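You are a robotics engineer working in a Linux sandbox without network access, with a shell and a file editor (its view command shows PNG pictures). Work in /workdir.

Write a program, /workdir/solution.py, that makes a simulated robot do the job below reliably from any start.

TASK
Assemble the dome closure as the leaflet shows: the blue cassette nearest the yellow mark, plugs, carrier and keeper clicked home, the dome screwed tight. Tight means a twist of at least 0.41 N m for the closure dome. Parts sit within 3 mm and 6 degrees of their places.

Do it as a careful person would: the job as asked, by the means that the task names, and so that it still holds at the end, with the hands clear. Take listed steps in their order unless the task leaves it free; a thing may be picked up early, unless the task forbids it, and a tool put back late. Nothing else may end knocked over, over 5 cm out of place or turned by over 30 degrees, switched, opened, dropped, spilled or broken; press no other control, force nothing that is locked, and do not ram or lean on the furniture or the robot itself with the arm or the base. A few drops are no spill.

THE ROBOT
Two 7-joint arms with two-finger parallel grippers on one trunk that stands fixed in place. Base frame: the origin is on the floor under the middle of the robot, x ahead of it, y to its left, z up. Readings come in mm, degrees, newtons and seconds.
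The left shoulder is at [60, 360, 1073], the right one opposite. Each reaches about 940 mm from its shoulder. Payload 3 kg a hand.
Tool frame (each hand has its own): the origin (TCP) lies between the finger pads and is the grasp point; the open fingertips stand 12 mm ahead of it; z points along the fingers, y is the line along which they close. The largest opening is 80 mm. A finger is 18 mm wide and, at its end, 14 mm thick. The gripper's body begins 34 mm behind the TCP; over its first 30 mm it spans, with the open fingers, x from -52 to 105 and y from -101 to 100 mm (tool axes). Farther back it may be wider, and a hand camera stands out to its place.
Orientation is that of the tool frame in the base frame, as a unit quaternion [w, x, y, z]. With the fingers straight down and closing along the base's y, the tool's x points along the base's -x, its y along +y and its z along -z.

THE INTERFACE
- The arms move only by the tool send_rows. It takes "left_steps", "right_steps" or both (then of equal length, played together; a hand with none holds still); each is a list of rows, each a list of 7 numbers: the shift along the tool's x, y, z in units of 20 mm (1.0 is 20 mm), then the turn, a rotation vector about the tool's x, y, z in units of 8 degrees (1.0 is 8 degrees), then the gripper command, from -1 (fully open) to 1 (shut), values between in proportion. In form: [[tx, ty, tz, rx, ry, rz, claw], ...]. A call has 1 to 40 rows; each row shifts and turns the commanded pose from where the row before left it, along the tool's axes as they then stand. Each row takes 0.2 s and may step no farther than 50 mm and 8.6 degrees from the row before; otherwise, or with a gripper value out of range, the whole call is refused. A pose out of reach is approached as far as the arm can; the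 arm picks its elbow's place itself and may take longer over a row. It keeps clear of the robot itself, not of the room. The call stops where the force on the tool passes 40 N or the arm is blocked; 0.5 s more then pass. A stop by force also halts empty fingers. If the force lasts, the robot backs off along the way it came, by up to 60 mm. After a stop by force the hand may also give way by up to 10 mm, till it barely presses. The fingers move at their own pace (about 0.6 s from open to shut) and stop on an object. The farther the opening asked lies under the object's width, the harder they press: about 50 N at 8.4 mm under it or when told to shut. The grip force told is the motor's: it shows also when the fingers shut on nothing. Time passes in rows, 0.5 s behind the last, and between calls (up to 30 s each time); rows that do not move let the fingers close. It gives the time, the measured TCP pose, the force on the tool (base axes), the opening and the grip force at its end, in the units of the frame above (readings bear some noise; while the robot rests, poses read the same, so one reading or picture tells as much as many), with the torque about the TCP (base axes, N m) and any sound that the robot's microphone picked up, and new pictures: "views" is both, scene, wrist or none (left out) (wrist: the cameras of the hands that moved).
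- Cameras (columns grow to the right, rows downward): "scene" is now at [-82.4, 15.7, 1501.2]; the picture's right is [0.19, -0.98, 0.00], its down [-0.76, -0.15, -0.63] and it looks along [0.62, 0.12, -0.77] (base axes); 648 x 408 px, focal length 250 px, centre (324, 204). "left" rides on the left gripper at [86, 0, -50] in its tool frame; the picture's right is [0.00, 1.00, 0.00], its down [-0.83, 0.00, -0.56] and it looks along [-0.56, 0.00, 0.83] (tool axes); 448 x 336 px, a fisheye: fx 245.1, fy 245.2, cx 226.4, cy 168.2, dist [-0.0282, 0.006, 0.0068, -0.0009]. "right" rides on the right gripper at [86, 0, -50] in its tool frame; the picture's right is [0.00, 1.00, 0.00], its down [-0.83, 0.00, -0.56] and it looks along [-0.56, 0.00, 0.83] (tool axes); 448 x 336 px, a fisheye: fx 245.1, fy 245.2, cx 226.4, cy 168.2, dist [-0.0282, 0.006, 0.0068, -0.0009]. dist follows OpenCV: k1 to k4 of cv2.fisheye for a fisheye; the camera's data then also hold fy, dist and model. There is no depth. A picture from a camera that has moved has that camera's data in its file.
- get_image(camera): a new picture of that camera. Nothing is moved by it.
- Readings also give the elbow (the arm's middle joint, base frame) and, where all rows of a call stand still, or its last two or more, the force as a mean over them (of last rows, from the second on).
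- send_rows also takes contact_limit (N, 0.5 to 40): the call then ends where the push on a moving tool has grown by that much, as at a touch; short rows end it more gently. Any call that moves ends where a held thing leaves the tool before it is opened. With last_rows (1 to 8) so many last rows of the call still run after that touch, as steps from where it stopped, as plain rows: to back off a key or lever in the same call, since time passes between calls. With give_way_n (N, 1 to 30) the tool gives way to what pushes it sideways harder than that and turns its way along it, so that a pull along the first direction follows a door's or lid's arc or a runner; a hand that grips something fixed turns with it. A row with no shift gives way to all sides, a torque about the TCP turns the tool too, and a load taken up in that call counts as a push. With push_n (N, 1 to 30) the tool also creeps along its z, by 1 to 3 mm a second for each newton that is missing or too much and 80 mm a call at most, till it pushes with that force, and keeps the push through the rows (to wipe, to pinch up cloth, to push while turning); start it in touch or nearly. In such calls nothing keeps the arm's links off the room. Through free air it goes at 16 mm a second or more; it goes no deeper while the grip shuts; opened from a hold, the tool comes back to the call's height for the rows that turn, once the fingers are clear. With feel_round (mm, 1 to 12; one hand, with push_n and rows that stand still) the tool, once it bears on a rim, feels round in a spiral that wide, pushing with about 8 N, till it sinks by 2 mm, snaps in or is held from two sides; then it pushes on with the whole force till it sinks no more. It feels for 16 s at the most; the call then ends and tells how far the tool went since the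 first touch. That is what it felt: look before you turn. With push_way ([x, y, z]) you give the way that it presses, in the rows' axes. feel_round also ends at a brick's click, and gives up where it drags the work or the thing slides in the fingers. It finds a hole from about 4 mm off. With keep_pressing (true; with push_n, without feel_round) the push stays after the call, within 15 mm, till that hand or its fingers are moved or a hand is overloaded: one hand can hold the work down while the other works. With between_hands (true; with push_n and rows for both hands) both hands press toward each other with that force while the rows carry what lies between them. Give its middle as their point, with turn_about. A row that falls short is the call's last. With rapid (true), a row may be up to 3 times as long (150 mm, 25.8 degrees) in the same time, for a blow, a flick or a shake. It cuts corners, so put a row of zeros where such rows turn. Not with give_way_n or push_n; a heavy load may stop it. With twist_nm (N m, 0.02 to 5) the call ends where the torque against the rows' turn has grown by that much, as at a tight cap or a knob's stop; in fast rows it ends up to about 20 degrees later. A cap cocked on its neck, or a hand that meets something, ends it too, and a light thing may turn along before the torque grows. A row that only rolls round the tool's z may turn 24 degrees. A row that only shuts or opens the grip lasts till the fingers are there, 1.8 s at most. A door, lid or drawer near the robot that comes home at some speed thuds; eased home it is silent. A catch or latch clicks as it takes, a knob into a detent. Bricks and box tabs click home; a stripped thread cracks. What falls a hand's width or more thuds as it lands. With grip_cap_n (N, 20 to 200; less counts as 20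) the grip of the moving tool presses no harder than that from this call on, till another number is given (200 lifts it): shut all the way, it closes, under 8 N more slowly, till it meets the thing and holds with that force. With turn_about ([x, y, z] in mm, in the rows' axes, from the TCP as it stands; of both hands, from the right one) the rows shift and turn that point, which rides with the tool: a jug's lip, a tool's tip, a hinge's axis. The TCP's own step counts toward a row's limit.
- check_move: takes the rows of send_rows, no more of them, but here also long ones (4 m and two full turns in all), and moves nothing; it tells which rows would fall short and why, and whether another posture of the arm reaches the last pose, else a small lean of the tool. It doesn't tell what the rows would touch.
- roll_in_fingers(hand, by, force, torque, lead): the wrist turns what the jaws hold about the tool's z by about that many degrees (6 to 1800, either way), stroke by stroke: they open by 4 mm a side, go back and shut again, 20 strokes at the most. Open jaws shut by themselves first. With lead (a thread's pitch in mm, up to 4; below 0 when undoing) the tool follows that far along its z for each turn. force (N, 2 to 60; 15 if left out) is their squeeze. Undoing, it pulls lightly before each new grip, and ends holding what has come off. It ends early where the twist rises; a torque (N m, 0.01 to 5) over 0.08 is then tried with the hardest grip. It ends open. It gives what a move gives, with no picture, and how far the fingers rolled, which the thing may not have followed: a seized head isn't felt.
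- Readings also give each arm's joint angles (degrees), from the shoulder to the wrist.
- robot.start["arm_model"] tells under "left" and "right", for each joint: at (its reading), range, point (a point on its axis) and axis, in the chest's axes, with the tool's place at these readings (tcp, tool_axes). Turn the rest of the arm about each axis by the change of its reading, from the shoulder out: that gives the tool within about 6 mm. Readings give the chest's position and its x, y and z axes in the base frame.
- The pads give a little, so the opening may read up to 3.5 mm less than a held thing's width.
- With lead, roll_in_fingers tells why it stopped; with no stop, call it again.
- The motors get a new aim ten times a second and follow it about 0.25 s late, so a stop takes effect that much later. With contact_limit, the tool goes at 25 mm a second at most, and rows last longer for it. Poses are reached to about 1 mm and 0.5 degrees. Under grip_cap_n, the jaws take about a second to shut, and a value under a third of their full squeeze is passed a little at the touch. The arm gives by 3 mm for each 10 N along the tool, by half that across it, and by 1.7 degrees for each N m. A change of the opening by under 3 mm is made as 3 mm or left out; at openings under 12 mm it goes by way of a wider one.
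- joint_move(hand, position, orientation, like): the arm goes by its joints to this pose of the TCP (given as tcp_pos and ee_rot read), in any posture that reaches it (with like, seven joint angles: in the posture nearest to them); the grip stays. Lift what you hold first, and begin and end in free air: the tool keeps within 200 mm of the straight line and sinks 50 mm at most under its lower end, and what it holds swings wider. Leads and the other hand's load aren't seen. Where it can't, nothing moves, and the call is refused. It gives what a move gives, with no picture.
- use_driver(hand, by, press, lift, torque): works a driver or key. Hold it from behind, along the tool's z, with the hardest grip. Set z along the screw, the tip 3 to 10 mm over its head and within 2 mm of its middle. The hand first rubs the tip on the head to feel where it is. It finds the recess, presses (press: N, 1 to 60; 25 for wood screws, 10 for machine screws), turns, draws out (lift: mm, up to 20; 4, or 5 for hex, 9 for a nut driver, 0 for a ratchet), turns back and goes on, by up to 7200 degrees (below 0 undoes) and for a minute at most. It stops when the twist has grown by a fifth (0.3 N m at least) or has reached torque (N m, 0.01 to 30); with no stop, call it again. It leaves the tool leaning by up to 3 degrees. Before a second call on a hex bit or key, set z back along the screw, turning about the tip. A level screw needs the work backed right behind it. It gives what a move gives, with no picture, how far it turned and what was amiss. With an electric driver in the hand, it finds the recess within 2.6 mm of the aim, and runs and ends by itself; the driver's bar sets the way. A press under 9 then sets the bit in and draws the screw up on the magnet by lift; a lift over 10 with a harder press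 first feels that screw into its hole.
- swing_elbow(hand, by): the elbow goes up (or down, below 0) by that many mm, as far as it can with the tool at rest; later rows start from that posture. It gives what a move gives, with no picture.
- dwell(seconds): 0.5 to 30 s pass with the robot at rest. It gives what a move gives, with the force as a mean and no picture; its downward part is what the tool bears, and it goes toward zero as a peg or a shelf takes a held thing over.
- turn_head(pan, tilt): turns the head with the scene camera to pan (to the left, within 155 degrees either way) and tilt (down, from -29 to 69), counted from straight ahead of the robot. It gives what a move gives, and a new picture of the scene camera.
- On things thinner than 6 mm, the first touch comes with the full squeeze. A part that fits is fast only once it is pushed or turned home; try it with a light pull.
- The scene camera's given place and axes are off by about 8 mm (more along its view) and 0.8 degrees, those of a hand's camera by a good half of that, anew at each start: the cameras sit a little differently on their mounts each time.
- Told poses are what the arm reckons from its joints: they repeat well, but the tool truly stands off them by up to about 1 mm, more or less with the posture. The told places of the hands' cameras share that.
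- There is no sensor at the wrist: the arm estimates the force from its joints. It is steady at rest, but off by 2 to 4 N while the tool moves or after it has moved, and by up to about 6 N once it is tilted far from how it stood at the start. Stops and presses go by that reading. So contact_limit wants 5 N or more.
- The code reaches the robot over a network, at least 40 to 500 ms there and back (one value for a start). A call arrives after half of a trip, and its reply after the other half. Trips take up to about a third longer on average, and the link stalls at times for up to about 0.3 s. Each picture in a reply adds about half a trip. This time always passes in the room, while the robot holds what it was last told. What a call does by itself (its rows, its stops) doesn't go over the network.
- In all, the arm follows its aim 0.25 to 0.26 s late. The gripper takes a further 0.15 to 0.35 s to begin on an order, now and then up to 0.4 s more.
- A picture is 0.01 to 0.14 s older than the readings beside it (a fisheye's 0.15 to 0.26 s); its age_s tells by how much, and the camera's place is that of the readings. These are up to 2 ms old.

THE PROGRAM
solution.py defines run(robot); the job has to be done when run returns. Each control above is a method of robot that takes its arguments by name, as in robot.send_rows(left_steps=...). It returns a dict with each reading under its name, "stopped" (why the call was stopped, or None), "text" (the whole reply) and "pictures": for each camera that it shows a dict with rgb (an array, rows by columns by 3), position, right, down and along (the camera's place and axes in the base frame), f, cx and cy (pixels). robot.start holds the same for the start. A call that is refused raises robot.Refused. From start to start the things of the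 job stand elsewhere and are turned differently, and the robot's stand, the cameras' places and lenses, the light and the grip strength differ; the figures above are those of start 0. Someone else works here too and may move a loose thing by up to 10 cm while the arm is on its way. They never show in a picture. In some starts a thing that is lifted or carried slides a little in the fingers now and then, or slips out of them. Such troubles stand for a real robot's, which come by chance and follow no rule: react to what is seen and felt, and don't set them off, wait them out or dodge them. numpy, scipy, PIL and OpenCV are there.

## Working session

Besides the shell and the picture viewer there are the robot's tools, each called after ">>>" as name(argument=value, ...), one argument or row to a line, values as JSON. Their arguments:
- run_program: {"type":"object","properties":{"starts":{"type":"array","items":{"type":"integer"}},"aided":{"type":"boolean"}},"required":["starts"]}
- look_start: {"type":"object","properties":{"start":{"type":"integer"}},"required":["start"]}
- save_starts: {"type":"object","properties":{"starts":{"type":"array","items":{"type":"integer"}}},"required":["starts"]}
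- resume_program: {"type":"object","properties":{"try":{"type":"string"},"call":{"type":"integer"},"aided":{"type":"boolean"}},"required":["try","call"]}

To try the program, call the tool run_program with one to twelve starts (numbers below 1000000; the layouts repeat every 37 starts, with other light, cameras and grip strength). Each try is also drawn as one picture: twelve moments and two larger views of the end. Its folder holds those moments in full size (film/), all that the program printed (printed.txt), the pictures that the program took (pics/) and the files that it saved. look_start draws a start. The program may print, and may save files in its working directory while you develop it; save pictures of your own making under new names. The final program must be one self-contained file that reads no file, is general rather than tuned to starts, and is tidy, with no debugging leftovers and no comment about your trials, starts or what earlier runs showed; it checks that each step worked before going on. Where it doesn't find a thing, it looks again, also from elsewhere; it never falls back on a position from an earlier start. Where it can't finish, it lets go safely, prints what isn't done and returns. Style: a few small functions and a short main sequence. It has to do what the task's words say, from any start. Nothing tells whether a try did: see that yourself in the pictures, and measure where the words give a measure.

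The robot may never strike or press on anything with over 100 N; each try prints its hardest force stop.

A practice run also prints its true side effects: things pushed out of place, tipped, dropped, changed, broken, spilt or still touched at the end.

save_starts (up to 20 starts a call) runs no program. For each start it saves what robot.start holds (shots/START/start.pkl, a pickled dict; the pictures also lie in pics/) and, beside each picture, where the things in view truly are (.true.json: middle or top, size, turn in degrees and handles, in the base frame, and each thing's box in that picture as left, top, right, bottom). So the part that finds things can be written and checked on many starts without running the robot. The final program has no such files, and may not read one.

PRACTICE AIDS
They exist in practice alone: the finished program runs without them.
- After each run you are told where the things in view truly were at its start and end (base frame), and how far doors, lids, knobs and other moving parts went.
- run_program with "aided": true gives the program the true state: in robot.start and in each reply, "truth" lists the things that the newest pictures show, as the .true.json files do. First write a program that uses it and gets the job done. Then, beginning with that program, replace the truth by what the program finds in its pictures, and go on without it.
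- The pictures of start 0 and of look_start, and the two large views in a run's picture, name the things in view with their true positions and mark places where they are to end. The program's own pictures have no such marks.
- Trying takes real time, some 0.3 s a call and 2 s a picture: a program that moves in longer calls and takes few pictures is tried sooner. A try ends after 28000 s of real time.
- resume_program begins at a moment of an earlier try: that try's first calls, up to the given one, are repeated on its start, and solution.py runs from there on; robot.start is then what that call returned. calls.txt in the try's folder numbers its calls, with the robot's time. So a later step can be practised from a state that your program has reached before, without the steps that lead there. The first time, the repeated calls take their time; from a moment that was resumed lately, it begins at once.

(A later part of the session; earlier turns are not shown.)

```bash
cd /workdir/dev; cat p50_plan.py p55_find.py
```

```text
# ---------------------------------------------------------------- ways to hold and move a part

# A grip's pose is the tool's, in the part's frame. A kind of part may be put down in its 'rests' and may also
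# have fallen into its 'falls'; let go in one of its 'tips', it sinks onto a rest. It is alike in all its 'spins'.
# It enters its seat from 'entry' above, meets a latch at 'catch' above, and is clear of the fingers 'drop' above.
Grip = namedtuple("Grip", "pose width opening cost")
Kind = namedtuple("Kind", "shape rests falls spins grips entry drop catch tips", defaults=([], (0,), [], 0, 0, 0, []))
Way = namedtuple("Way", "cost arm grip tool angles")
Move = namedtuple("Move", "cost pick goal")


def grips(frame, width, opening, pitches, cost=0.0):
    """Grips that close along the frame's y, pitched about it; below 0 the camera is on the lower side."""
    return [Grip(frame @ turn(y=pitch) @ DOWN, width, opening, cost + abs(pitch) / 500) for pitch in pitches]


UPRIGHT, ACROSS, ENDWISE, HALF_TURN = np.eye(4), turn(z=90), turn(x=-90), turn(z=180)
ROUND, TWO_WAY = range(0, 360, 15), (0, 180)
KINDS = {
    "leaflet": Kind(LEAFLET, [turn(x=-29.5)]),
    "stand": Kind(STAND, [UPRIGHT], [], TWO_WAY),
    "base": Kind(BASE, [UPRIGHT], [], TWO_WAY,
                 grips(shift(85, 0, 20), 22, 42, [50, 55]) + grips(shift(-85, 0, 20), 22, 42, [-10, -19, -32])),
    "ring": Kind(RING, [UPRIGHT], [], ROUND,
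                 grips(shift(0, 46, 13.7), 6, 26, [0]) + grips(shift(0, 46, 16), 6, 26, [25], 0.5), 0, 28),
    "plug": Kind(PLUG, [shift(z=7.9) @ turn(y=90)], [UPRIGHT, shift(z=21.1) @ turn(y=180)], ROUND,
                 grips(shift(z=22), 15.8, 32, [-45, 0]) +
                 grips(shift(z=14.5), 15.8, 32, [-65, -90, 90, 115, 135, -132], 0.2) +
                 grips(shift(z=10.5) @ ENDWISE, 21.3, 38, [0], 0.3) +
                 grips(shift(z=10.5) @ ENDWISE @ HALF_TURN, 21.3, 38, [0], 0.3), 7, 3, 1.5, [turn(y=112)]),
    "carrier": Kind(CARRIER, [shift(z=15) @ turn(x=90), UPRIGHT], [shift(z=29) @ turn(y=90)], TWO_WAY,
                    grips(shift(z=57) @ ACROSS, 58, 76, [-45, 0]) +
                    grips(shift(z=30) @ ACROSS, 58, 76, [-65, -90, 90, 115, 135]) +
                    grips(shift(0, 6, 4.8) @ ENDWISE, 9.5, 26, [0, 30], 0.3) +
                    grips(shift(0, 6, 4.8) @ ENDWISE @ HALF_TURN, 9.5, 26, [0, 30], 0.3), 8, 0, 6),
    "cassette": Kind(CASSETTE, [shift(z=3) @ turn(x=90)], [shift(z=8)], TWO_WAY,
                     grips(shift(0, -6, 76) @ ACROSS, 49, 64, [0]) + grips(shift(0, 6, 76) @ ACROSS, 49, 64, [0]) +
                     grips(shift(0, 12, 80) @ ACROSS, 49, 64, [-45], 0.5), 58, 0, 0, [turn(x=45), turn(x=-45)]),
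    "keeper": Kind(KEEPER, [UPRIGHT], [], TWO_WAY,
                   grips(shift(z=13.7), 31, 48, [0, 20, 40]) + grips(shift(z=13.7) @ ACROSS, 56, 74, [0, 20, 40], 0.1), 12, 0, 2),
    "dome": Kind(DOME, [UPRIGHT, shift(z=47) @ turn(y=90)], [], ROUND,
                 grips(shift(z=143.7), 46, 62, [0]) + grips(shift(z=146.5), 46, 62, [-25, -45, -65]) +
                 grips(shift(-8, 0, 141), 46, 62, [-90], 0.3) + grips(shift(0, 45.3, 1), 3.5, 24, [120, 135, 150], 1.5), 100),
}
TAN, BLACK, GREY, WHITE = (0, 0, 0), (-0.27, -0.08, 0.2), (-0.05, -0.09, 0.18), (0.08, -0.07, 0.15)
RED, ORANGE, GREEN, BLUE = (-0.14, 0.7, 0.07), (-0.12, 0.4, -0.18), (-0.16, -0.5, -0.19), (-0.18, -0.4, 0.55)


class Thing:
    """One of the things on the table; its seat is its assembled pose in the base's frame."""

    def __init__(self, things, name, kind, colour, seat=None):
        self.things, self.name, self.kind, self.colour, self.seat = things, name, KINDS[kind], colour, seat
        self.shape, self.pose, self.mounted, self.grip, self.in_hand = self.kind.shape, None, {}, None, None
        things.append(self)

    @property
    def others(self):
        return [t for t in self.things if t not in self.pieces and t.pose is not None]

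    @property
    def pieces(self):
        """The thing and all that is mounted on it, with their poses in its frame."""
        return {self: UPRIGHT, **self.mounted}

    @property
    def middle(self):
        return apply(self.pose, self.shape.mid)

    def put(self, pose):
        for piece, offset in self.pieces.items():
            piece.pose = pose @ offset


def off_table(tool, opening):
    """The tool pose, raised as far as its fingertips need."""
    corners = list(product((-9, 9), (-opening / 2 - 14, opening / 2 + 14), [12.2]))
    return lifted(tool, max(TABLE + 1.5 - apply(tool, corners)[:, 2].min(), 0))


def workable(tool):
    """Whether the hand's lean, and the slant of the line along which it closes, suit its height."""
    height = tool[2, 3] - TABLE
    return lean(tool) < (92 if height > 120 else 68) and abs(tool[2, 1]) < (0.72 if height > 35 else 0.15)


def best_way(arm, thing, grip, tools, opening, rise):
    """Of these tool poses, the one that the arm can come to and leave most easily; None if none."""
    tools = np.array([off_table(t, opening) for t in tools if workable(t)])
    if not len(tools):
        return None
    angles, strain = arm.chain.postures(tools)
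    if np.isfinite(strain).any():
        near = np.concatenate([tools @ shift(z=-50), lifted(tools, rise)])
        strain = np.maximum(strain, arm.chain.solve(near, np.tile(angles, (2, 1)))[1].reshape(2, -1).max(0))
    others, best = [t for t in arm.things if t is not thing], None
    for k in np.argsort(strain)[:np.isfinite(strain).sum()]:
        if best and best.cost < strain[k] + 0.1:
            break
        tool, joints = tools[k], arm.chain.forward(angles[k:k + 1])[1][0]
        room = min(clearance(others, tool, opening, joints), clearance(others, tool, grip.width - 1) + 0.5)
        for pose in (tool @ shift(z=-25), tool @ shift(z=-50), lifted(tool, 40)):
            room = min(room, clearance(others, pose, opening)) if room > 0 else room
        cost = strain[k] + 2 / (1 + max(room, 0)) + abs(tool[2, 1])
        if room > 0 and (not best or cost < best.cost):
            best = Way(cost, arm, grip, tool, angles[k])
    return best


def pickups(arms, thing, pose):
    """The ways to take hold of the thing where it has this pose."""
    found = (best_way(arm, thing, g, [pose @ turn(z=s) @ g.pose for s in thing.kind.spins], g.opening, 40)
             for arm in arms for g in thing.kind.grips)
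    return sorted(filter(None, found), key=lambda way: way.cost + way.grip.cost)


def placing(arm, thing, grip, in_hand, goal):
    """The best way to set the thing at the goal, in any of its like turns."""
    tools = [goal @ turn(z=s) @ inv(in_hand) for s in thing.kind.spins]
    return best_way(arm, thing, grip, tools, grip.width + 10, thing.kind.entry + 20 if goal[2, 3] > TABLE + 35 else 30)


def cheapest_move(picks, thing, pose, goal):
    best = None
    for pick in picks:
        cost = pick.cost + pick.grip.cost
        if best and best.cost < cost + 0.1:
            break
        place = placing(pick.arm, thing, pick.grip, inv(pick.tool) @ pose, goal)
        if place and (not best or cost + place.cost < best.cost):
            best = Move(cost + place.cost, pick, goal)
    return best


def stages(thing, spots):
    """Poses in which to put the thing down for a new grip: roomy and near ones first."""
    points = np.c_[spots, np.full(len(spots), TABLE + 12)]
    room = np.min([t.shape.distance(apply(inv(t.pose), points)) for t in thing.others], axis=0)
    merit, places = np.minimum(room - thing.shape.half.max(), 60) - 0.2 * np.linalg.norm(spots - [520, 0], axis=1), []
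    for _ in range(6):
        places.append(spots[merit.argmax()])
        merit[np.linalg.norm(spots - places[-1], axis=1) < 70] = -np.inf
    for rests, (x, y) in product((thing.kind.rests, thing.kind.tips), places):
        for rest, yaw in product(rests, (0, 45, -45, 90, -90, 180)):
            centred = shift(*-apply(rest, thing.shape.mid)[:2], -apply(rest, thing.shape.skin)[:, 2].min()) @ rest
            top = np.degrees(np.arctan2(rest[1, 2], rest[0, 2]))
            pose = shift(x, y, TABLE) @ turn(z=180 - top + yaw) @ centred
            if all(thing.shape.gap(pose, t.shape, t.pose, 12) >= 12 for t in thing.others):
                yield pose


def plan(arms, thing, seat, stages):
    """The next move for the thing: to its seat, or else to one of the stages, where it can be taken better."""
    picks = pickups(arms, thing, thing.pose)
    best, makeshift = cheapest_move(picks, thing, thing.pose, seat), None
    for tried, stage in enumerate(stages if picks else []):
        if best and best.cost < 3 + tried / 3:
            break
        first = cheapest_move(picks, thing, thing.pose, stage)
        second = first and cheapest_move(pickups(arms, thing, stage), thing, stage, seat)
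        makeshift = makeshift or first
        if second and (not best or first.cost + second.cost + 0.5 < best.cost):
            best = first._replace(cost=first.cost + second.cost + 0.5)
    return best or makeshift


# ---------------------------------------------------------------- finding things by colour and silhouette

def level_grid(centre, cell, n):
    steps = np.arange(-n, n + 1) * cell
    return centre + np.dstack([*np.meshgrid(steps, steps), np.zeros((2 * n + 1,) * 2)])


def charts(view, thing, grid):
    """Where on the grid the view is free, where it shows the thing's colours, and where the table's."""
    seen = view.sees(grid)
    return seen, view.likeness(grid, *{piece.colour for piece in thing.pieces}) * seen, view.likeness(grid, TAN) * seen


def patches(view, thing, most=3):
    """Points low over the table where the view shows a patch of about the thing's colour and size."""
    size = thing.shape.half.max()
    cell = max(size / 4, 5)
    grid = level_grid([*apply(view.pose, 200 * UP)[:2], TABLE + thing.shape.half.min()], cell, int(520 / cell))
    _, colour, table = charts(view, thing, grid)
    within, around, on_table = (cv2.GaussianBlur(chart, (0, 0), spread * size / cell)
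                                for chart, spread in ((colour, 0.7), (colour, 1.4), (table, 1.4)))
    blob = (within - around) * (0.1 + on_table)
    peaks = (blob >= cv2.dilate(blob, np.ones((7, 7)))) & (blob > 0.003)
    return grid[peaks][np.argsort(-blob[peaks])[:most]]


def silhouette(view, thing, rest, point):
    """The resting pose near the line of sight to the point that fills its colour best, with a score."""
    shape, cell, eye, mid = thing.shape, thing.shape.cell, view.eye, apply(rest, thing.shape.mid)
    centre = eye + (point - eye) * (eye[2] - TABLE - mid[2]) / (eye[2] - point[2])
    seen, colour, table = charts(view, thing, level_grid(centre, cell, 39))
    gains = np.float32([colour - 0.5 * seen, 0.5 * seen - colour + 0.3 * table])
    cloud = np.vstack([apply(offset, piece.shape.cloud) for piece, offset in thing.pieces.items()])
    poses = [shift(*centre[:2], TABLE) @ turn(z=yaw) @ shift(*-mid[:2]) @ rest for yaw in range(0, 360, 12)]
    stencils = np.zeros((len(poses), 2, 53, 53), np.float32)
    for pose, (inside, around) in zip(poses, stencils):
        rays = apply(pose, cloud) - eye
        x, y = (np.rint((eye[i] - centre[i] + rays[:, i] * (centre[2] - eye[2]) / np.minimum(rays[:, 2], -1)) / cell) for i in (0, 1))
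        keep = np.maximum(np.abs(x), np.abs(y)) <= 26
        inside[26 + y[keep].astype(int), 26 + x[keep].astype(int)] = 1
        filled = cv2.dilate(inside, np.ones((3, 3)))
        inside[:], around[:] = cv2.erode(filled, np.ones((3, 3))), cv2.dilate(filled, np.ones((7, 7))) - filled
    stencils /= stencils.sum((2, 3), keepdims=True) + 1
    scores = irfft2((rfft2(gains, (80, 80)) * rfft2(stencils, (80, 80)).conj()).sum(1))[:, :27, :27]
    tops = scores.max((1, 2))
    peaks = [k for k in np.argsort(-tops) if tops[k] >= max(tops[k - 1], tops[(k + 1) % len(tops)], tops.max() - 0.15)]
    return [(tops[k], shift(*(np.array(cv2.minMaxLoc(scores[k])[3]) - 13) * cell) @ poses[k]) for k in peaks[:3]]


def measure(views, thing, pose, slack, frame=None, search=16):
    """Fits the thing, with all that is mounted on it, to the views; its slack counts along the base's axes or frame's."""
    pieces = thing.pieces.items()
    sights = [(view.toward(thing, *((p.shape, pose @ o) for p, o in pieces if p is not piece)), piece.shape, offset)
              for view in views for piece, offset in pieces]
    return refine(sights, pose, shift(*apply(pose, thing.shape.mid)) if frame is None else frame, slack, search)


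def guesses(views, thing):
    """Distinct resting poses whose silhouettes match in one of the views, with their scores; the best first."""
    shape, found, kept = thing.shape, [], []
    for view in (v.toward(thing) for v in views):
        for point, rest in product(patches(view, thing), thing.kind.rests + thing.kind.falls):
            score, pose = silhouette(view, thing, rest, point)[0]
            found += silhouette(view, thing, rest, apply(pose, shape.mid)) if score > 0.3 else []
    for score, pose in sorted(found, key=lambda f: -f[0]):
        middle, corner = apply(pose, [shape.mid, shape.mid + shape.half])
        free = all(t.shape.distance(apply(inv(t.pose), middle)) > 0.7 * shape.half.min() for t in thing.others)
        if free and sum(np.abs(corner - k).max() < 3 * shape.cell for k in kept) < 2:
            kept.append(corner)
            yield score, pose


def find(views, thing):
    """Looks for the thing anywhere within reach in these views; returns whether it is found."""
    fits, doubt, poses = [], 1.5 + thing.shape.cell, list(islice(guesses(views, thing), 10))
    for score, pose in poses + ([] if thing.pose is None else [(poses[0][0] if poses else 0, thing.pose)]):
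        if fits and score < fits[0][0] - 0.3:
            continue
        fit = measure(views, thing, pose, [doubt, doubt, 0.5, 0.3, 0.3, 5])
        if fit.quality > 0.4 and np.hypot(*fit.pose[:2, 3]) < 1150:
            fits.append((score, fit))
    if fits:
        score, fit = max(fits, key=lambda f: 0.3 * f[0] + f[1].quality + 0.15 * np.log(f[1].count))
        likes = [fit.pose @ turn(z=spin) for spin in (range(360) if thing.kind.spins is ROUND else thing.kind.spins)]
        like = fit.pose if thing.pose is None else min(likes, key=lambda p: np.linalg.norm(turn_between(thing.pose, p)))
        note(thing.name, 'found', fit._replace(pose=like), thing.pose)
        thing.put(like)
    return bool(fits)
```

```bash
cd /workdir/dev; cat p60_bench.py p70_steps.py p80_screw.py
```

```text
# ---------------------------------------------------------------- keeping track of the table

SLOTS = [shift(0, y, 8) for y in (-42, 0, 42)]
LOOKOUTS = [[(370, 200, 0), (700, 200, 0)], [(520, 60, -45), (600, 420, 30)],
            [(740, 100, -20), (400, 420, 70)], [(330, 100, -100)]]


class Bench:
    """The arms and the things; the parts are listed in the leaflet's order."""

    def __init__(self, robot):
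        things = self.things = []
        self.arms = [Arm(robot, side, things) for side in ("left", "right")]
        self.leaflet = Thing(things, "leaflet", "leaflet", WHITE)
        self.base = Thing(things, "base", "base", BLACK)
        self.dome = Thing(things, "dome", "dome", BLACK, shift(z=41))
        self.cassettes = [Thing(things, f"{name} cassette", "cassette", colour, shift(0, y, 54))
                          for name, colour, y in (("green", GREEN, 9), ("orange", ORANGE, 0), ("blue", BLUE, -9))]
        self.stand = Thing(things, "stand", "stand", BLACK)
        self.carrier = Thing(things, "carrier", "carrier", GREY, shift(z=44.3))
        self.ring = Thing(things, "ring", "ring", ORANGE, shift(z=24))
        self.keeper = Thing(things, "keeper", "keeper", WHITE, shift(z=124.3))
        self.plugs = [Thing(things, f"{name} plug", "plug", RED, shift(0, y, 44.3)) for name, y in (("first", 29), ("second", -29))]
        self.parts = [self.ring, *self.plugs, self.carrier, *self.cassettes, self.keeper, self.dome]
        self.stand.mounted, self.spots = dict(zip(self.cassettes, SLOTS)), None

    def go(self, way, goal):
        """Takes the way's arm to the goal, with the other one out of its way."""
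        for arm in self.arms:
            if arm is not way.arm:
                arm.park()
        way.arm.travel(goal, way.angles)

    def look_at(self, point, headings=ROUND):
        """A picture from as nearly above the point as a hand can get."""
        for back, height in ((-20, 200), (60, 200), (-20, 320), (110, 320), (240, 320)):
            tools = [shift(*point[:2], TABLE + height) @ turn(z=heading) @ shift(-back) @ DOWN for heading in headings]
            ways = list(filter(None, (best_way(arm, None, Grip(None, 80, 80, 0), tools, 80, 0) for arm in self.arms)))
            if ways:
                way = min(ways, key=lambda w: w.cost + np.linalg.norm((w.arm.pose - w.tool)[:3, 3]) / 500)
                self.go(way, way.tool)
                way.arm.grip(80)
                return [way.arm.look()]
        return []

    def survey(self, missing):
        """Finds these things, looking from more places while one is missing; returns the views."""
        views = []
        for arm in self.arms:
            arm.park()
            arm.grip(80)
        for places in LOOKOUTS:
            for arm in self.arms:
                for x, y, heading in places:
                    arm.travel(shift(x, y * arm.outward, 1060) @ turn(z=heading * arm.outward) @ DOWN)
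                    views.append(arm.look())
                arm.park()
            missing = [thing for thing in missing if not find(views, thing)]
            if not missing:
                break
        if set(missing) - {self.leaflet}:
            raise Trouble("not found: " + ", ".join(thing.name for thing in missing))
        return views

    def search(self, thing):
        """Finds a thing again that may have been moved or may have fallen."""
        if not find(self.look_at(thing.middle), thing):
            self.survey([thing])

    def take_stock(self):
        """Finds everything, and the spots between the things where a part may be put down."""
        views = self.survey([thing for thing in self.things if thing not in self.cassettes])
        self.sort_cassettes(views)
        self.find_mark(views)
        hull = cv2.convexHull(np.float32([t.middle[:2] for t in self.things if t is not self.leaflet]))
        self.spots = np.array([spot for spot in product(range(250, 950, 20), range(-700, 700, 20))
                               if cv2.pointPolygonTest(hull, spot, False) >= 0], float)

    def sort_cassettes(self, views):
        """Tells by their colours which cassette stands in which slot."""
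        stand, strip = self.stand, np.array([list(product(range(-18, 19, 6), [0], (72, 76)))], float)

        def match(cassette, slot):
            points = apply(stand.pose @ slot, strip)
            return sum(np.mean(v.likeness(points, cassette.colour) * v.shows(v.project(points))) for v in views)

        order = max(permutations(self.cassettes), key=lambda order: sum(map(match, order, SLOTS)))
        if min(map(match, order, SLOTS)) < 0.2:
            raise Trouble("the cassettes' colours aren't seen")
        stand.mounted = dict(zip(order, SLOTS))
        stand.put(stand.pose)

    def find_mark(self, views):
        """Turns the base's frame so that the yellow mark lies on its -y side."""
        base, mark = self.base, np.array(list(product(range(-8, 9, 2), range(-55, -48), (16, 22))), float)
        heading = np.degrees(np.arctan2(base.pose[1, 0], base.pose[0, 0]))
        for side in (None, 0, 90, -90):
            if side is not None:
                views = self.look_at(base.middle, heading + side + np.array([-20, 0, 20] if side else [0, 180]))
                base.put(measure(views, base, base.pose, FLAT).pose)
            yellow = [max([np.percentile(-sample(v.tints, v.project(apply(base.pose @ flip, mark)))[..., 2], 90) for v in views
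                           if v.sees(apply(base.pose @ flip, mark[None])).all()], default=0) for flip in (UPRIGHT, HALF_TURN)]
            note('mark', np.round(yellow, 2))
            if max(yellow) > max(0.25, min(yellow) + 0.18):
                return base.put(base.pose @ (UPRIGHT if yellow[0] > yellow[1] else HALF_TURN))
        raise Trouble("the yellow mark isn't seen")


# ---------------------------------------------------------------- the steps of the job

FLAT = [3, 3, 0.3, 0.2, 0.2, 3]
FIRM, LOOSE = [0.4, 0.3, 0.4, 0.5, 1.5, 0.5], [4, 0.5, 4, 0.8, 8, 0.8]
PROBES = [(0, 0), (1.5, 0), (-1.5, 0), (0, 1.3), (0, -1.3), (3, 0), (-3, 0), (0, 0)]


def stayed(view, thing):
    """Finds the thing in the view; returns whether it is still about where it was."""
    pose, middle = thing.pose, thing.middle
    if not find([view], thing):
        raise Trouble(f"the {thing.name} isn't where it was")
    return np.linalg.norm(thing.middle - middle) < 8 and np.linalg.norm(turn_between(pose, thing.pose)) < 15


def track(view, thing):
    """Corrects the pose of a thing that was seen a moment ago."""
    fit = measure([view], thing, thing.pose, FLAT)
    note(thing.name, 'tracked', fit, thing.pose)
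    if fit.count > 40:
        if fit.quality < 0.25 or np.linalg.norm(apply(fit.pose, thing.shape.mid) - thing.middle) > 4:
            raise Trouble(f"the {thing.name} has been moved")
        thing.put(fit.pose)


def check_load(arm, view):
    """Checks that the part is still held, and whether it has slid in the fingers."""
    part = arm.load
    if abs(arm.width - part.grip.width + 1) > 3 or arm.width < 1.5:
        raise Trouble(f"the {part.name} isn't held")
    firm, loose = (measure([view], part, part.pose, slack, arm.pose) for slack in (FIRM, LOOSE))
    note(part.name, 'held', firm, part.pose, arm.pose)
    note(part.name, '  loose', loose, part.pose, arm.pose)
    fit = loose if loose.quality > firm.quality + 0.12 else firm
    if fit.quality < 0.3:
        raise Trouble(f"the {part.name} has slid in the fingers")
    part.pose, part.in_hand = fit.pose, inv(arm.pose) @ fit.pose


def reach_for(bench, way, thing):
    """Brings the open fingers round the thing, checking on the way that it stays; returns the grip's pose."""
    arm, grip = way.arm, inv(thing.pose) @ way.tool
    bench.go(way, way.tool @ shift(z=-50))
    arm.grip(way.grip.opening)
    if not stayed(arm.look(), thing):
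        raise Trouble(f"the {thing.name} has been moved")
    tool = off_table(thing.pose @ grip, way.grip.opening)
    grip = inv(thing.pose) @ tool
    arm.move(tool @ shift(z=-25), pace=10, contact_limit=15)
    arm.move(tool, pace=5, contact_limit=12)
    track(arm.look(), thing)
    return thing.pose @ grip


def take(bench, way, part):
    arm, tool = way.arm, reach_for(bench, way, bench.stand if part in bench.stand.mounted else part)
    miss = (inv(arm.pose) @ tool)[:3, 3] * [1, 0, 1]
    arm.grip(0, grip_cap_n=20 if part is bench.ring else 200)
    bench.stand.mounted.pop(part, None)
    arm.load, part.grip, part.in_hand = part, way.grip, shift(*miss) @ inv(tool) @ part.pose
    arm.move(lifted(arm.pose, 45), pace=10)
    check_load(arm, arm.look())


def let_go(arm):
    arm.load = None
    arm.grip(max(arm.opening, arm.width + 11))
    arm.move(arm.pose @ shift(z=-50), pace=15)


def put_down(bench, arm, stages):
    """Sets the held part on the table, in the first of these poses that the arm can reach."""
    part = arm.load
    way = next(filter(None, (placing(arm, part, part.grip, part.in_hand, stage) for stage in stages)), None)
    if not way:
        raise Trouble(f"no place to put the {part.name}")
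    bench.go(way, lifted(way.tool, 25))
    arm.glide(lifted(way.tool, -1.5), pace=4, contact_limit=6)
    let_go(arm)
    part.pose = way.tool @ part.in_hand


def line_up(bench, arm):
    """Brings the held part just over its seat; returns the seat's pose."""
    part, base = arm.load, bench.base
    for _ in range(4):
        way = placing(arm, part, part.grip, part.in_hand, lifted(base.pose @ part.seat, part.kind.drop))
        if not way:
            raise Trouble(f"the {part.name} can't be set in as it is held")
        seat = inv(base.pose) @ way.tool @ part.in_hand
        bench.go(way, lifted(way.tool, part.kind.entry + 15))
        view = arm.look()
        check_load(arm, view)
        if part is bench.dome or stayed(view, base):
            break
    arm.move(lifted(base.pose @ seat, part.kind.entry + 3) @ inv(part.in_hand), pace=4, contact_limit=8)
    view = arm.look()
    check_load(arm, view)
    if part is not bench.dome:
        track(view, base)
    return base.pose @ seat


def press_home(arm, clicks):
    """Pushes the held part straight down, harder and harder, till it clicks; returns whether it has."""
    for force in (15, 22, 30):
        if arm.clicks == clicks:
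            arm.send([np.zeros(6)] * 7, push_n=force, push_way=(-arm.pose[2, :3]).tolist())
            say(arm, f'push{force}')
    if arm.clicks == clicks:
        arm.glide(lifted(arm.pose, -12), pace=0.7)
        say(arm, f'shove')
    return arm.clicks > clicks


def lower_in(arm, seat):
    """Lowers the held part into its seat, trying a little to each side where it lands on the rim."""
    part, clicks = arm.load, arm.clicks
    tool, kind = seat @ inv(part.in_hand), part.kind
    axes = unit([np.cross(tool[:3, 1], UP), tool[:3, 1] * [1, 1, 0]])
    for probe in PROBES:
        aim = shift(*np.dot(probe, axes)) @ tool
        arm.move(lifted(aim, kind.entry + 2), pace=4)
        arm.glide(lifted(aim, -3), pace=3, contact_limit=6)
        say(arm, f'in {probe}'); note('   off', show(inv(seat) @ part.pose))
        if (part.pose - seat)[2, 3] < kind.catch + 2.5 and (not kind.catch or press_home(arm, clicks)):
            return
        if arm.clicks > clicks:
            return
        arm.move(lifted(arm.pose, kind.entry + 2 - (part.pose - seat)[2, 3]), pace=4)
    raise Trouble(f"the {part.name} doesn't go home")


def set_in(bench, arm):
    """Sets the held part into its seat and lets go."""
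    part = arm.load
    seat = line_up(bench, arm)
    if part is bench.ring:
        arm.move(seat @ inv(part.in_hand), pace=3, contact_limit=6)
    else:
        lower_in(arm, seat)
    let_go(arm)
    part.pose = bench.base.pose @ part.seat
    fit = measure([arm.look()], part, part.pose, [1.5, 1.5, 3, 3, 3, 2])
    note(part.name, 'seated', fit, part.pose)
    bench.base.mounted[part] = part.seat


def clear_hands(bench):
    """Sets down whatever is held, and draws the hands back."""
    for arm in sorted(bench.arms, key=lambda arm: -arm.pose[2, 3]):
        if arm.load and arm.width > 1.5:
            arm.move(lifted(arm.pose, arm.load.kind.entry + 10), pace=5)
            put_down(bench, arm, stages(arm.load, bench.spots))
        elif arm.load or not arm.parked:
            let_go(arm)
        arm.park()


def recover(bench, part):
    """Frees the hands, and finds the base and the part again."""
    clear_hands(bench)
    bench.search(bench.base)
    if part not in bench.base.mounted:
        bench.search(bench.stand if part in bench.stand.mounted else part)


def persist(bench, step, part):
    """Repeats a step till it is done."""
    troubled = False
    for _ in range(12):
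        try:
            if troubled:
                recover(bench, part)
            if step(bench, part):
                return
            troubled = False
        except Trouble as trouble:
            print(f"{part.name}: {trouble}; trying again")
            for arm in bench.arms: say(arm, 'TROUBLE')
            troubled = True
    raise Trouble(f"the {part.name} keeps failing")


def advance(bench, part):
    """Takes a part to its seat, or to a place for a better grip; returns whether it is seated."""
    seat = lifted(bench.base.pose @ part.seat, part.kind.drop)
    move = plan(bench.arms, part, seat, stages(part, bench.spots))
    if not move:
        raise Trouble(f"no way to take the {part.name}")
    note('PLAN', part.name, move.pick.arm.side, [i for i, g in enumerate(part.kind.grips) if g is move.pick.grip], round(move.cost, 1), 'direct' if move.goal is seat else show(move.goal))
    take(bench, move.pick, part)
    if move.goal is seat:
        set_in(bench, move.pick.arm)
    else:
        put_down(bench, move.pick.arm, [move.goal])
    return part in bench.base.mounted


# ---------------------------------------------------------------- screwing the dome on

SWEEP = Shape(cyl(125, 208, 300), cyl(75, 300, 480))
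TIGHT = 0.7  # N m; well over the 0.41 asked for, since the arms read a twist only roughly


def screw_ways(bench, pose):
    """With the base at this pose, a way to hold one of its lugs and one for the other hand to turn the knob."""
    base, dome, knob, pairs = bench.base, bench.dome, bench.dome.kind.grips[0], []
    before = base.pose
    base.put(pose)
    for hold in pickups(bench.arms, base, pose):
        turner = next(arm for arm in bench.arms if arm is not hold.arm)
        tools = [pose @ base.mounted.get(dome, dome.seat) @ turn(z=spin) @ knob.pose for spin in ROUND]
        room = HAND.gap(hold.tool, SWEEP, pose)
        way = room > 10 and best_way(turner, dome, knob, tools, knob.opening, 150)
        if way and hold.cost + way.cost < 1.5:
            pairs.append((hold.cost + way.cost - room / 100, hold, way))
    base.put(before)
    return pairs and min(pairs, key=lambda pair: pair[0])[1:]


def slide_path(bench, hold, goal):
    """The poses in which a hand that holds a lug slides the base to the goal; None if the way isn't free."""
    base, arm = bench.base, hold.arm
    way, yaw = (goal - base.pose)[:3, 3], turn_between(base.pose, goal)[2]
    poses = [shift(*way * t) @ base.pose @ turn(z=yaw * t) for t in np.linspace(0, 1, 12)]
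    tools = np.array(poses) @ inv(base.pose) @ hold.tool
    angles, strain = arm.chain.solve(tools, np.tile(hold.angles, (len(tools), 1)))
    free = all(clearance(base.others, tool, hold.grip.opening, joints) > 2 and
               all(base.shape.gap(pose, t.shape, t.pose) > 3 for t in base.others)
               for pose, tool, joints in zip(poses[1:], tools[1:], arm.chain.forward(angles)[1][1:]))
    return tools if free and strain.max() < 3 else None


def slide_base(bench):
    """Slides the base by a lug to a roomy place where both hands can work on it."""
    base = bench.base
    holds = pickups(bench.arms, base, base.pose)
    goals = sorted(stages(base, bench.spots), key=lambda goal: abs(turn_between(base.pose, goal)[2]) // 50)
    for goal, hold in product(goals, holds):
        path = slide_path(bench, hold, goal)
        if path is not None and screw_ways(bench, goal):
            note('SLIDE', hold.arm.side, show(base.pose), show(goal))
            hold_lug(bench, hold)
            hold.arm.move(*path[1:], pace=6)
            base.put(goal)
            let_go(hold.arm)
            return bench.search(base)
    raise Trouble("the base can't be moved to a better place")


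def hold_lug(bench, hold):
    reach_for(bench, hold, bench.base)
    if abs(hold.arm.grip(0, grip_cap_n=200) - hold.grip.width) > 2:
        raise Trouble("the base's lug isn't held")


def twist(holder, turner):
    """The twist between the hands about the turning one's axis, as they read it at rest."""
    torques = []
    for arm in (turner, holder):
        arm.order(arm.robot.dwell, seconds=0.5)
        lever = (arm.pose - turner.pose)[:3, 3] / 1000
        torques.append(arm.read("torque")[2] + np.cross(lever, arm.read("mean force"))[2])
    note('twist', np.round(torques, 2))
    return (torques[0] - torques[1]) / 2


def spin_down(turner):
    """Turns the knob stroke by stroke till the twist rises."""
    for _ in range(4):
        turner.order(turner.robot.roll_in_fingers, hand=turner.side, by=900, force=20, torque=0.45, lead=3)
        say(turner, 'rolled')
        if "twist at the wrist rose" in turner.reply["text"]:
            return
    raise Trouble("the dome doesn't come to a stop")


def tighten(holder, turner):
    """Turns the knob on by half degrees till the twist is reached."""
    slack = twist(holder, turner)
    turner.grip(0, grip_cap_n=200)
    for _ in range(30):
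        if twist(holder, turner) - slack > TIGHT:
            return
        turner.send([[0, 0, 0, 0, 0, 0.5]])
    raise Trouble("the twist doesn't rise")


def screw(bench, dome):
    """Holds the base with one hand and screws the dome down with the other; returns whether it is tight."""
    base, ways = bench.base, screw_ways(bench, bench.base.pose)
    if not ways:
        slide_base(bench)
        return False
    hold, way = ways
    turner, knob = way.arm, inv(dome.pose) @ way.tool
    hold_lug(bench, hold)
    turner.travel(lifted(way.tool, 150), way.angles)
    turner.move(lifted(way.tool, 50))
    turner.grip(way.grip.opening)
    track(turner.look(), base)
    turner.move(dome.pose @ knob, pace=5, contact_limit=10)
    spin_down(turner)
    base.mounted[dome] = lifted(base.mounted[dome], (turner.pose - dome.pose @ knob)[2, 3])
    base.put(base.pose)
    tighten(hold.arm, turner)
    let_go(turner)
    fit = measure([turner.look()], dome, dome.pose, [2, 2, 5, 1, 1, 1])
    note('dome', 'down', fit, dome.pose); tell(turner, 'dome', 'base')
    turner.move(lifted(turner.pose, 100))
    clear_hands(bench)
    return True


# ---------------------------------------------------------------- the job

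def run(robot):
    bench = Bench(robot)
    try:
        for arm in bench.arms:
            arm.calibrate()
        bench.take_stock()
        for part in bench.parts:
            persist(bench, advance, part)
        persist(bench, screw, bench.dome)
        print("The closure is assembled and its dome is tight.")
    except Trouble as trouble:
        missing = [f"the {part.name} isn't set in" for part in bench.parts if part not in bench.base.mounted]
        print(f"Stopped: {trouble}. Not done: " + ", ".join(missing + ["the dome isn't screwed tight."]))
        with suppress(Trouble):
            clear_hands(bench)
```

```bash
cd /workdir/dev; cat x_truth.py x_log.py x5.py ed.py o.sh; cat t8.py; cat rp.py; ls ../runs | tail -20
```

```text
# dev only: truth -> poses
def truth_pose(t):
    n=t['name']; c=np.array(t['centre'],float); Y=turn(z=t['yaw']); lying=t['tilt']>45
    if n=='closure base': return 'base',shift(c[0],c[1],TABLE)@Y
    if n=='slotted stand': return 'stand',shift(c[0],c[1],TABLE)@Y
    if n=='leaflet': return 'leaflet',shift(c[0],c[1],TABLE)@Y@shift(y=-97)@turn(x=-29.5)
    if n=='sealing ring': return 'ring',shift(*c)@Y@shift(z=-4)
    if n=='port plug': return 'plug',(shift(c[0],c[1],TABLE+7.9)@Y@turn(y=-90) if lying else shift(*c)@Y)@shift(z=-10.7)
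    if n=='cassette carrier': return 'carrier',shift(*c)@Y@(turn(x=90) if lying else np.eye(4))@shift(z=-34)
    if n=='cassette keeper': return 'keeper',shift(*c)@Y@shift(z=-7)
    if n=='closure dome': return 'dome',shift(*c)@Y@(turn(x=-90) if lying else np.eye(4))@shift(z=-72)
    if 'splice' in n: return n.split()[0],shift(*c)@Y@shift(z=-40)
    return None,None
def things_from(truth):
    out={}; things=[]
    for t in truth:
        n,p=truth_pose(t)
        if n is None: continue
        kind='cassette' if n in('green','blue','orange') else n
        if n=='plug': n='plug1' if 'plug0' in out else 'plug0'
        out[n]=Thing(things,n,kind,COL[n]); out[n].pose=p
    return out
def show(T): return np.r_[T[:3,3],turn_between(np.eye(4),T)].round(1)

COL=dict(leaflet=WHITE,base=BLACK,dome=BLACK,green=GREEN,blue=BLUE,orange=ORANGE,carrier=GREY,ring=ORANGE,keeper=WHITE,plug0=RED,plug1=RED,stand=BLACK)

import pickle
LOG=[]; NOTES=[]; BENCH=[]
class Spy:
    def __init__(s,r): s.r=r; s.start=r.start; s.Refused=r.Refused; s.n=0
    def __getattr__(s,name):
        f=getattr(s.r,name)
        def g(**k):
            r=f(**k); s.n+=1; LOG.append((name,k,r)); return r
        return g
def save_log():
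    pickle.dump(LOG,open('log.pkl','wb'))
    pickle.dump((dict(BENCH[0].arms[0].robot.start),NOTES),open('notes.pkl','wb'))
def say(arm,tag=''):
    r=arm.reply
    extra=[l for l in r['text'].split('\n') if not l.startswith(('t:','left_','right_','chest','head pan','truth','left joints allow','right joints allow','stops so far')) and l.strip()]
    print(f"[{arm.robot.n}] {tag} {arm.read('tcp_pos')} F{np.array(r.get(arm.side+'_mean force',arm.read('contact_force'))).round(0)} w{arm.width}",' | '.join(e.split('): ')[-1][:30] if e.startswith('stopped in') else e[:200] for e in extra))
def true_of(name):
    key={'base':'closure base','stand':'slotted stand','carrier':'carrier','keeper':'keeper'}.get(name,'plug' if 'plug' in name else name.split()[0])
    return [t for t in (LOG[-1][2].get('truth') or []) if key in t['name']]
def tell(*a): pass
_init=Bench.__init__
def _new(self,r): _init(self,r); BENCH.append(self)
Bench.__init__=_new
def snapshot():
    b=BENCH[0]
    return dict(n=len(LOG),spots=b.spots,things={t.name:(t.pose,{p.name:o for p,o in t.mounted.items()},t.in_hand,[i for i,g in enumerate(t.kind.grips) if g is t.grip]) for t in b.things},
        arms=[(a.mount,a.opening,a.load and a.load.name,{k:v for k,v in a.reply.items() if k not in('pictures','truth','arm_model')}) for a in b.arms])
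def note(*a):
    a=list(a); rec=None
    for i,f in enumerate(a):
        if isinstance(f,Fit):
            old=a[i+1]; fr=a[i+2] if len(a)>i+2 else None
            d=show(f.pose) if old is None else np.r_[(f.pose-old)[:3,3],turn_between(old,f.pose)].round(1) if fr is None else show(inv(fr)@f.pose@inv(old)@fr)
            th=[t for t in BENCH[0].things if t.name==a[0]][0]; mid=apply(f.pose,th.shape.mid)
            tr=sorted(true_of(a[0]),key=lambda t:np.linalg.norm(mid-t['centre']))
            err=f"E{(mid-tr[0]['centre']).round(0)}" if tr and a[0]!='leaflet' else ''
            rec=(a[0],a[1],tuple(f),old,tr[:1]); a=a[:i]+[f'q{f.quality:.2f} n{f.count}',d,err]; break
    NOTES.append((rec or str(a[0]),snapshot()))
    print(f' {len(LOG)}',*a,flush=True)

_run=run
def run(robot):
    import sys,builtins
    np.set_printoptions(precision=2,suppress=True,linewidth=200)
    out=sys.stdout; f=open('out.txt','w'); sys.stdout=f
    try: _run(Spy(robot))
    finally:
        sys.stdout=out; f.close(); save_log()
        print(''.join(l[:110].rstrip()+'\n' for l in open('out.txt') if l.rstrip().endswith('again') and not l.startswith((' ','[')) or l.startswith(('Stopped','The clo'))))
def sub(f,a,b,n=1):
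    s=open(f).read(); assert s.count(a)>=1,(f,a); open(f,'w').write(s.replace(a,b) if n==0 else s.replace(a,b,n))
def between(f,a,b,new):
    s=open(f).read(); i=s.index(a); j=s.index(b,i) if b else len(s); open(f,'w').write(s[:i]+new+s[j:])
#!/bin/bash
# o.sh RUN from to : log lines between call numbers
grep -v -E "^(right|left|chest|head|stops so)" /workdir/runs/$1*/out.txt | awk -v a=${2:-0} -v b=${3:-9999} '{ if (match($0,/^ ?\[?[0-9]+/)) {s=substr($0,RSTART,RLENGTH); gsub(/[^0-9]/,"",s); n=s+0}; if(n>=a&&n<=b) print }' | sed -E 's/ +/ /g; s/\[ /[/g; s/the force on the tool changed/touch/' | cut -c1-${4:-150}
exec(open('/workdir/dev/sv.py').read().split("\nif __n"+"ame__")[0])
class R: pass
SEATS=[('ring',shift(z=52)),('plug0',shift(0,29,47.3)),('plug1',shift(0,-29,47.3)),('carrier',shift(z=44.3)),('green',shift(0,9,54)),('orange',shift(0,0,54)),('blue',shift(0,-9,54)),('keeper',shift(z=124.3)),('dome',shift(z=41))]
def hull_spots(T):
    P=np.array([t.middle[:2] for n,t in T.items() if n!='leaflet'],np.float32)
    H=cv2.convexHull(P)
    return np.array([(x,y) for x in range(250,950,20) for y in range(-600,600,20) if cv2.pointPolygonTest(H,(x,y),True)>=0],float)
def world(s):
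    d=survey_of(s); r=R(); r.start=d['start']; T=truth_of(d); things=T['base'].things
    return T,[Arm(r,x,things) for x in('left','right')]
def gi(th,g): return [i for i,h in enumerate(th.kind.grips) if h is g][0]
if __name__=='__main__':
  for s in eval(sys.argv[1]):
    T,arms=world(s); spots=hull_spots(T); out=[]; t0=time.time()
    for n,rel in SEATS:
        th=T[n]; seat=T['base'].pose@rel; txt=n[:2]+':'
        if len(sys.argv)<3 or n.rstrip('01') in sys.argv[2]:
          for k in range(4):
            m=plan(arms,th,seat,stages(th,spots))
            if not m: txt+='XX'; break
            txt+=f"{m.pick.arm.side[0]}{gi(th,m.pick.grip)}({m.cost:.1f})"
            th.pose=m.goal
            if m.goal is seat: break
          else: txt+='XX'
          out.append(txt)
        th.pose=T['base'].pose@shift(z=24) if n=='ring' else lifted(seat,-3) if 'plug' in n else seat
    print(s,f'{time.time()-t0:.0f}s',' '.join(out),flush=True)
# offline replay helpers: L,start,N=run_of(name); b=bench_at(start,N,call); v=view_at(b,L,call)
exec(open('/workdir/dev/load.py').read()); exec(open('/workdir/dev/x_truth.py').read())
import sys
def say(*a): pass
class R: Refused=Exception
def run_of(name):
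    d=sorted(glob.glob(f'/workdir/runs/{name}*'))[0]
    return (pickle.load(open(d+'/log.pkl','rb')),*pickle.load(open(d+'/notes.pkl','rb')))
def bench_from(start,s):
    r=R(); r.start=start; b=Bench(r); T={t.name:t for t in b.things}; b.spots=s['spots']; b.T=T
    for n,(pose,m,ih,g) in s['things'].items():
        t=T[n]; t.pose=pose; t.mounted={T[k]:o for k,o in m.items()}; t.in_hand=ih; t.grip=t.kind.grips[g[0]] if g and g[0]<len(t.kind.grips) else None
    for a,(mount,op,load,reply) in zip(b.arms,s['arms']): a.mount=mount; a.opening=op; a.load=T.get(load); a.reply=reply
    return b
def bench_at(start,N,call): return bench_from(start,[s for _,s in N if s['n']>=call][0] if N[-1][1]['n']>=call else N[-1][1])
def view_at(b,L,call):
    r=L[call-1][2]; side=list(r['pictures'])[0]; a=b.arms[side=='right']; a.reply=r
    return View(r['pictures'][side],a.pose@a.mount,[(fingers(round(a.width)),a.pose)]),a
def overlay(v,items,sc=4,pad=25):
    im=cv2.resize(v.lens['rgb'][...,::-1].copy(),None,fx=sc,fy=sc,interpolation=cv2.INTER_CUBIC); im=(255*(im/255.)**0.7).astype(np.uint8); P=[]
    for shape,pose,c in items:
        px=v.edges(shape,pose)[1]; P+=list(px)
        for p in px: cv2.circle(im,tuple(np.int32((p+.5)*sc)),1,c,-1)
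    if not P: return im[::-sc,::-sc]
    lo=np.maximum(np.min(P,0)-pad,0).astype(int)*sc; hi=(np.max(P,0)+pad).astype(int)*sc
    return im[lo[1]:hi[1],lo[0]:hi[0]][::-1,::-1]
def gi(th,g): return [i for i,h in enumerate(th.kind.grips) if h is g][0]
024_start39
025_start39
026_start39
027_start39
028_start37
028_start38
028_start40
028_start41
029_start37
029_start38
029_start40
029_start41
030_start37
030_start38
030_start41
030_start42
030_start43
030_start44
030_start45
030_start46
```

View /workdir/start0/pics/000_scene.png

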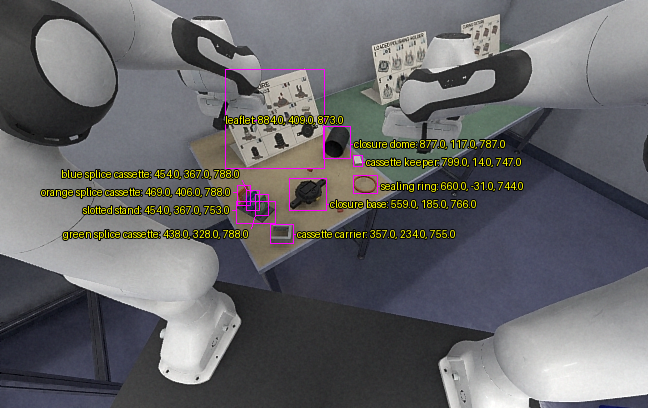

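```bash
cd /workdir/runs; grep -h -E "seated|dome down" 030*/out.txt | sed -E 's/ +/ /g; s/\[ /[/g' | cut -d' ' -f3- | sort | cut -c1-110 | awk 'NR%1==0' | head -70; grep -h -E "^\[[0-9]+\] in " 030*/out.txt | sed -E 's/.*in (\([^)]*\)).*/\1/' | sort | uniq -c
```

```text
blue cassette seated q0.55 n64 [0.2 -0.4 -0.4 0. 0.4 -0. ] E[-0. -0. -1.]
blue cassette seated q0.72 n85 [0.4 0.7 2.5 -2.3 0.1 0.1] E[-1. 0. 2.]
blue cassette seated q0.73 n49 [-0.4 -0.2 -0.5 -0.1 -0.5 -0.4] E[-0. 0. -1.]
blue cassette seated q0.77 n83 [0.3 0.2 -0.1 0.4 -0.3 -0.1] E[1. -0. -0.]
blue cassette seated q0.79 n50 [0.2 0.2 -0.8 0.7 -0.2 -0. ] E[-0. -1. -1.]
carrier seated q0.57 n246 [0.7 0.2 -1.6 0.6 0.1 -0.1] E[-1. -1. -2.]
carrier seated q0.58 n243 [0. -0.3 -1.3 0.5 0.2 0.5] E[0. 1. -1.]
carrier seated q0.58 n255 [0.1 0.3 0.2 -0.4 -0.3 -0.1] E[0. 0. 1.]
carrier seated q0.64 n257 [-0.1 -0. 0.4 0.4 0.1 -0.2] E[-1. 0. 1.]
carrier seated q0.68 n239 [0.7 -0.7 -1.4 -0. 0.1 -0.4] E[-0. 0. -1.]
dome down q0.33 n196 [-0.5 0.5 1.1 -0.1 0.1 0. ] E[0. 0. 1.]
dome down q0.43 n196 [0.3 -0.1 -0.2 0.2 0.1 -0. ] E[-0. 2. 0.]
dome down q0.46 n196 [0.9 0. 1.4 -0. -0.2 -0. ] E[1. 0. 1.]
dome down q0.46 n197 [-0.6 -0. -0.1 0. -0. -0. ] E[-0. 1. 1.]
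dome down q0.55 n196 [-0.7 -0.6 -0.6 0.1 0.2 -0. ] E[0. -0. 1.]
dome seated q0.53 n86 [0.2 0.8 -1.9 -0.2 -0.5 -0. ] E[-1. 1. -2.]
dome seated q0.61 n195 [1. -0.2 1. -0.1 -0.4 -0. ] E[0. 0. 1.]
dome seated q0.61 n88 [0.8 -0.6 -0.1 0.5 0.2 -0. ] E[0. -0. -0.]
dome seated q0.65 n141 [-0.2 -0.5 0.1 -0.1 -0.2 -0. ] E[-0. -0. 0.]
dome seated q0.73 n95 [1.1 0.4 -0.3 0. -0. -0. ] E[-0. -0. -0.]
first plug seated q0.57 n106 [-0.4 0.2 0.5 0.6 1.2 -0. ] E[0. -1. 1.]
first plug seated q0.65 n106 [0.4 -0.4 -0.1 0.3 1. -0. ] E[-2. 0. -0.]
first plug seated q0.65 n107 [0.5 -0.4 -0. -0.2 -0.3 0. ] E[0. -0. 0.]
first plug seated q0.66 n86 [-0.1 0.1 0.5 -0.1 -0.2 -0. ] E[-0. -0. 0.]
first plug seated q0.72 n107 [0.1 -0.1 -0.1 -0. 0.3 -0. ] E[-0. -0. 0.]
first plug seated q0.77 n86 [0.5 -0.5 -0.1 -0.3 -0.4 0. ] E[-0. -1. -0.]
first plug seated q0.78 n107 [0.5 0.1 -0.3 -0. 0.6 -0. ] E[-0. -1. -0.]
first plug seated q0.82 n103 [-0.5 0.3 -0.4 0.9 0.1 -0. ] E[-2. -1. -1.]
green cassette seated q0.60 n64 [-0.1 0.2 -1.4 -0.5 0. 0. ] E[0. 2. -2.]
green cassette seated q0.64 n64 [-0.4 0. -0.5 -1.1 -0.3 -0.1] E[-1. 1. -1.]
green cassette seated q0.71 n68 [-0.9 0. -0.5 0.7 -0.1 -0.3] E[-0. -0. -1.]
green cassette seated q0.84 n64 [0.4 -0. -0.7 0.6 -0.1 0.4] E[1. 1. -1.]
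green cassette seated q0.85 n64 [-0.1 -0.3 -0.7 -0.4 -0.1 0.2] E[0. -0. -1.]
keeper seated q0.68 n144 [0.5 0.8 -0.1 0.5 -1. 0.9] E[-1. 1. -0.]
keeper seated q0.78 n144 [0.6 -0.4 -0.2 -0. -0.5 -0.3] E[-0. 0. -0.]
keeper seated q0.87 n112 [0.7 0. -1.2 -0.3 -0.3 0.2] E[-1. -1. -1.]
keeper seated q0.90 n145 [0.3 -0.1 0. -0.1 -0.4 -0.3] E[1. -0. 0.]
keeper seated q0.94 n112 [0.2 0.4 -0.2 -0. 0.3 -0.1] E[0. 1. -0.]
orange cassette seated q0.67 n86 [0.7 0.3 2.9 -1.4 0. -0.2] E[-0. 1. 3.]
orange cassette seated q0.77 n47 [0.6 -1.4 0.5 2. -0.7 -0. ] E[-1. -0. 0.]
orange cassette seated q0.84 n64 [-0.7 0.5 -0.5 1.3 0.1 0.2] E[-1. 1. -1.]
orange cassette seated q0.86 n50 [-0.1 -0.2 -0.6 -0.1 0.2 -0. ] E[-0. -0. -1.]
orange cassette seated q0.93 n23 [-0.8 -0.5 -1.9 -2.9 0.2 -0.1] E[1. 0. -2.]
ring seated q0.63 n188 [0.3 -0.3 -0.4 -0.1 -0.5 -0. ] E[1. -0. -0.]
ring seated q0.66 n187 [-0.2 -0.2 -0.1 -0.1 -0.3 -0. ] E[0. 0. -0.]
ring seated q0.67 n167 [-0.7 -0.7 -0.8 -0.3 -0.4 -0. ] E[0. 1. -1.]
ring seated q0.70 n186 [-0.1 0.3 -0.3 0.3 0.4 0. ] E[-0. -1. -0.]
ring seated q0.73 n187 [-0.2 -0.5 -0.4 -0.3 -0.1 -0. ] E[-0. 1. -0.]
ring seated q0.74 n188 [0.1 -0.4 -0.1 -0.1 -0.1 -0. ] E[-0. 1. -0.]
ring seated q0.75 n186 [-0.1 0.3 0. -0.2 -0.2 0. ] E[0. 0. 0.]
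ring seated q0.76 n186 [-0.2 -0.4 -0.3 0.1 0.1 -0. ] E[0. -0. -0.]
second plug seated q0.00 n0 [0. 0. 0. 0. 0. 0.] E[-0. -0. 0.]
second plug seated q0.65 n106 [0.7 0.6 -0.2 -1. -0.8 -0. ] E[0. 1. -0.]
second plug seated q0.67 n107 [-0.1 0. -0.2 0.1 0.6 -0. ] E[-0. -0. -1.]
second plug seated q0.69 n106 [0.1 0.1 -0.3 0.7 -0.3 0. ] E[0. 0. -0.]
second plug seated q0.78 n89 [-0.6 0.2 0.1 0. -0. 0. ] E[1. 1. 0.]
      3 (-1.5, 0)
      3 (-3, 0)
      3 (0, -1.3)
     49 (0, 0)
      3 (0, 1.3)
      4 (1.5, 0)
      3 (3, 0)
```

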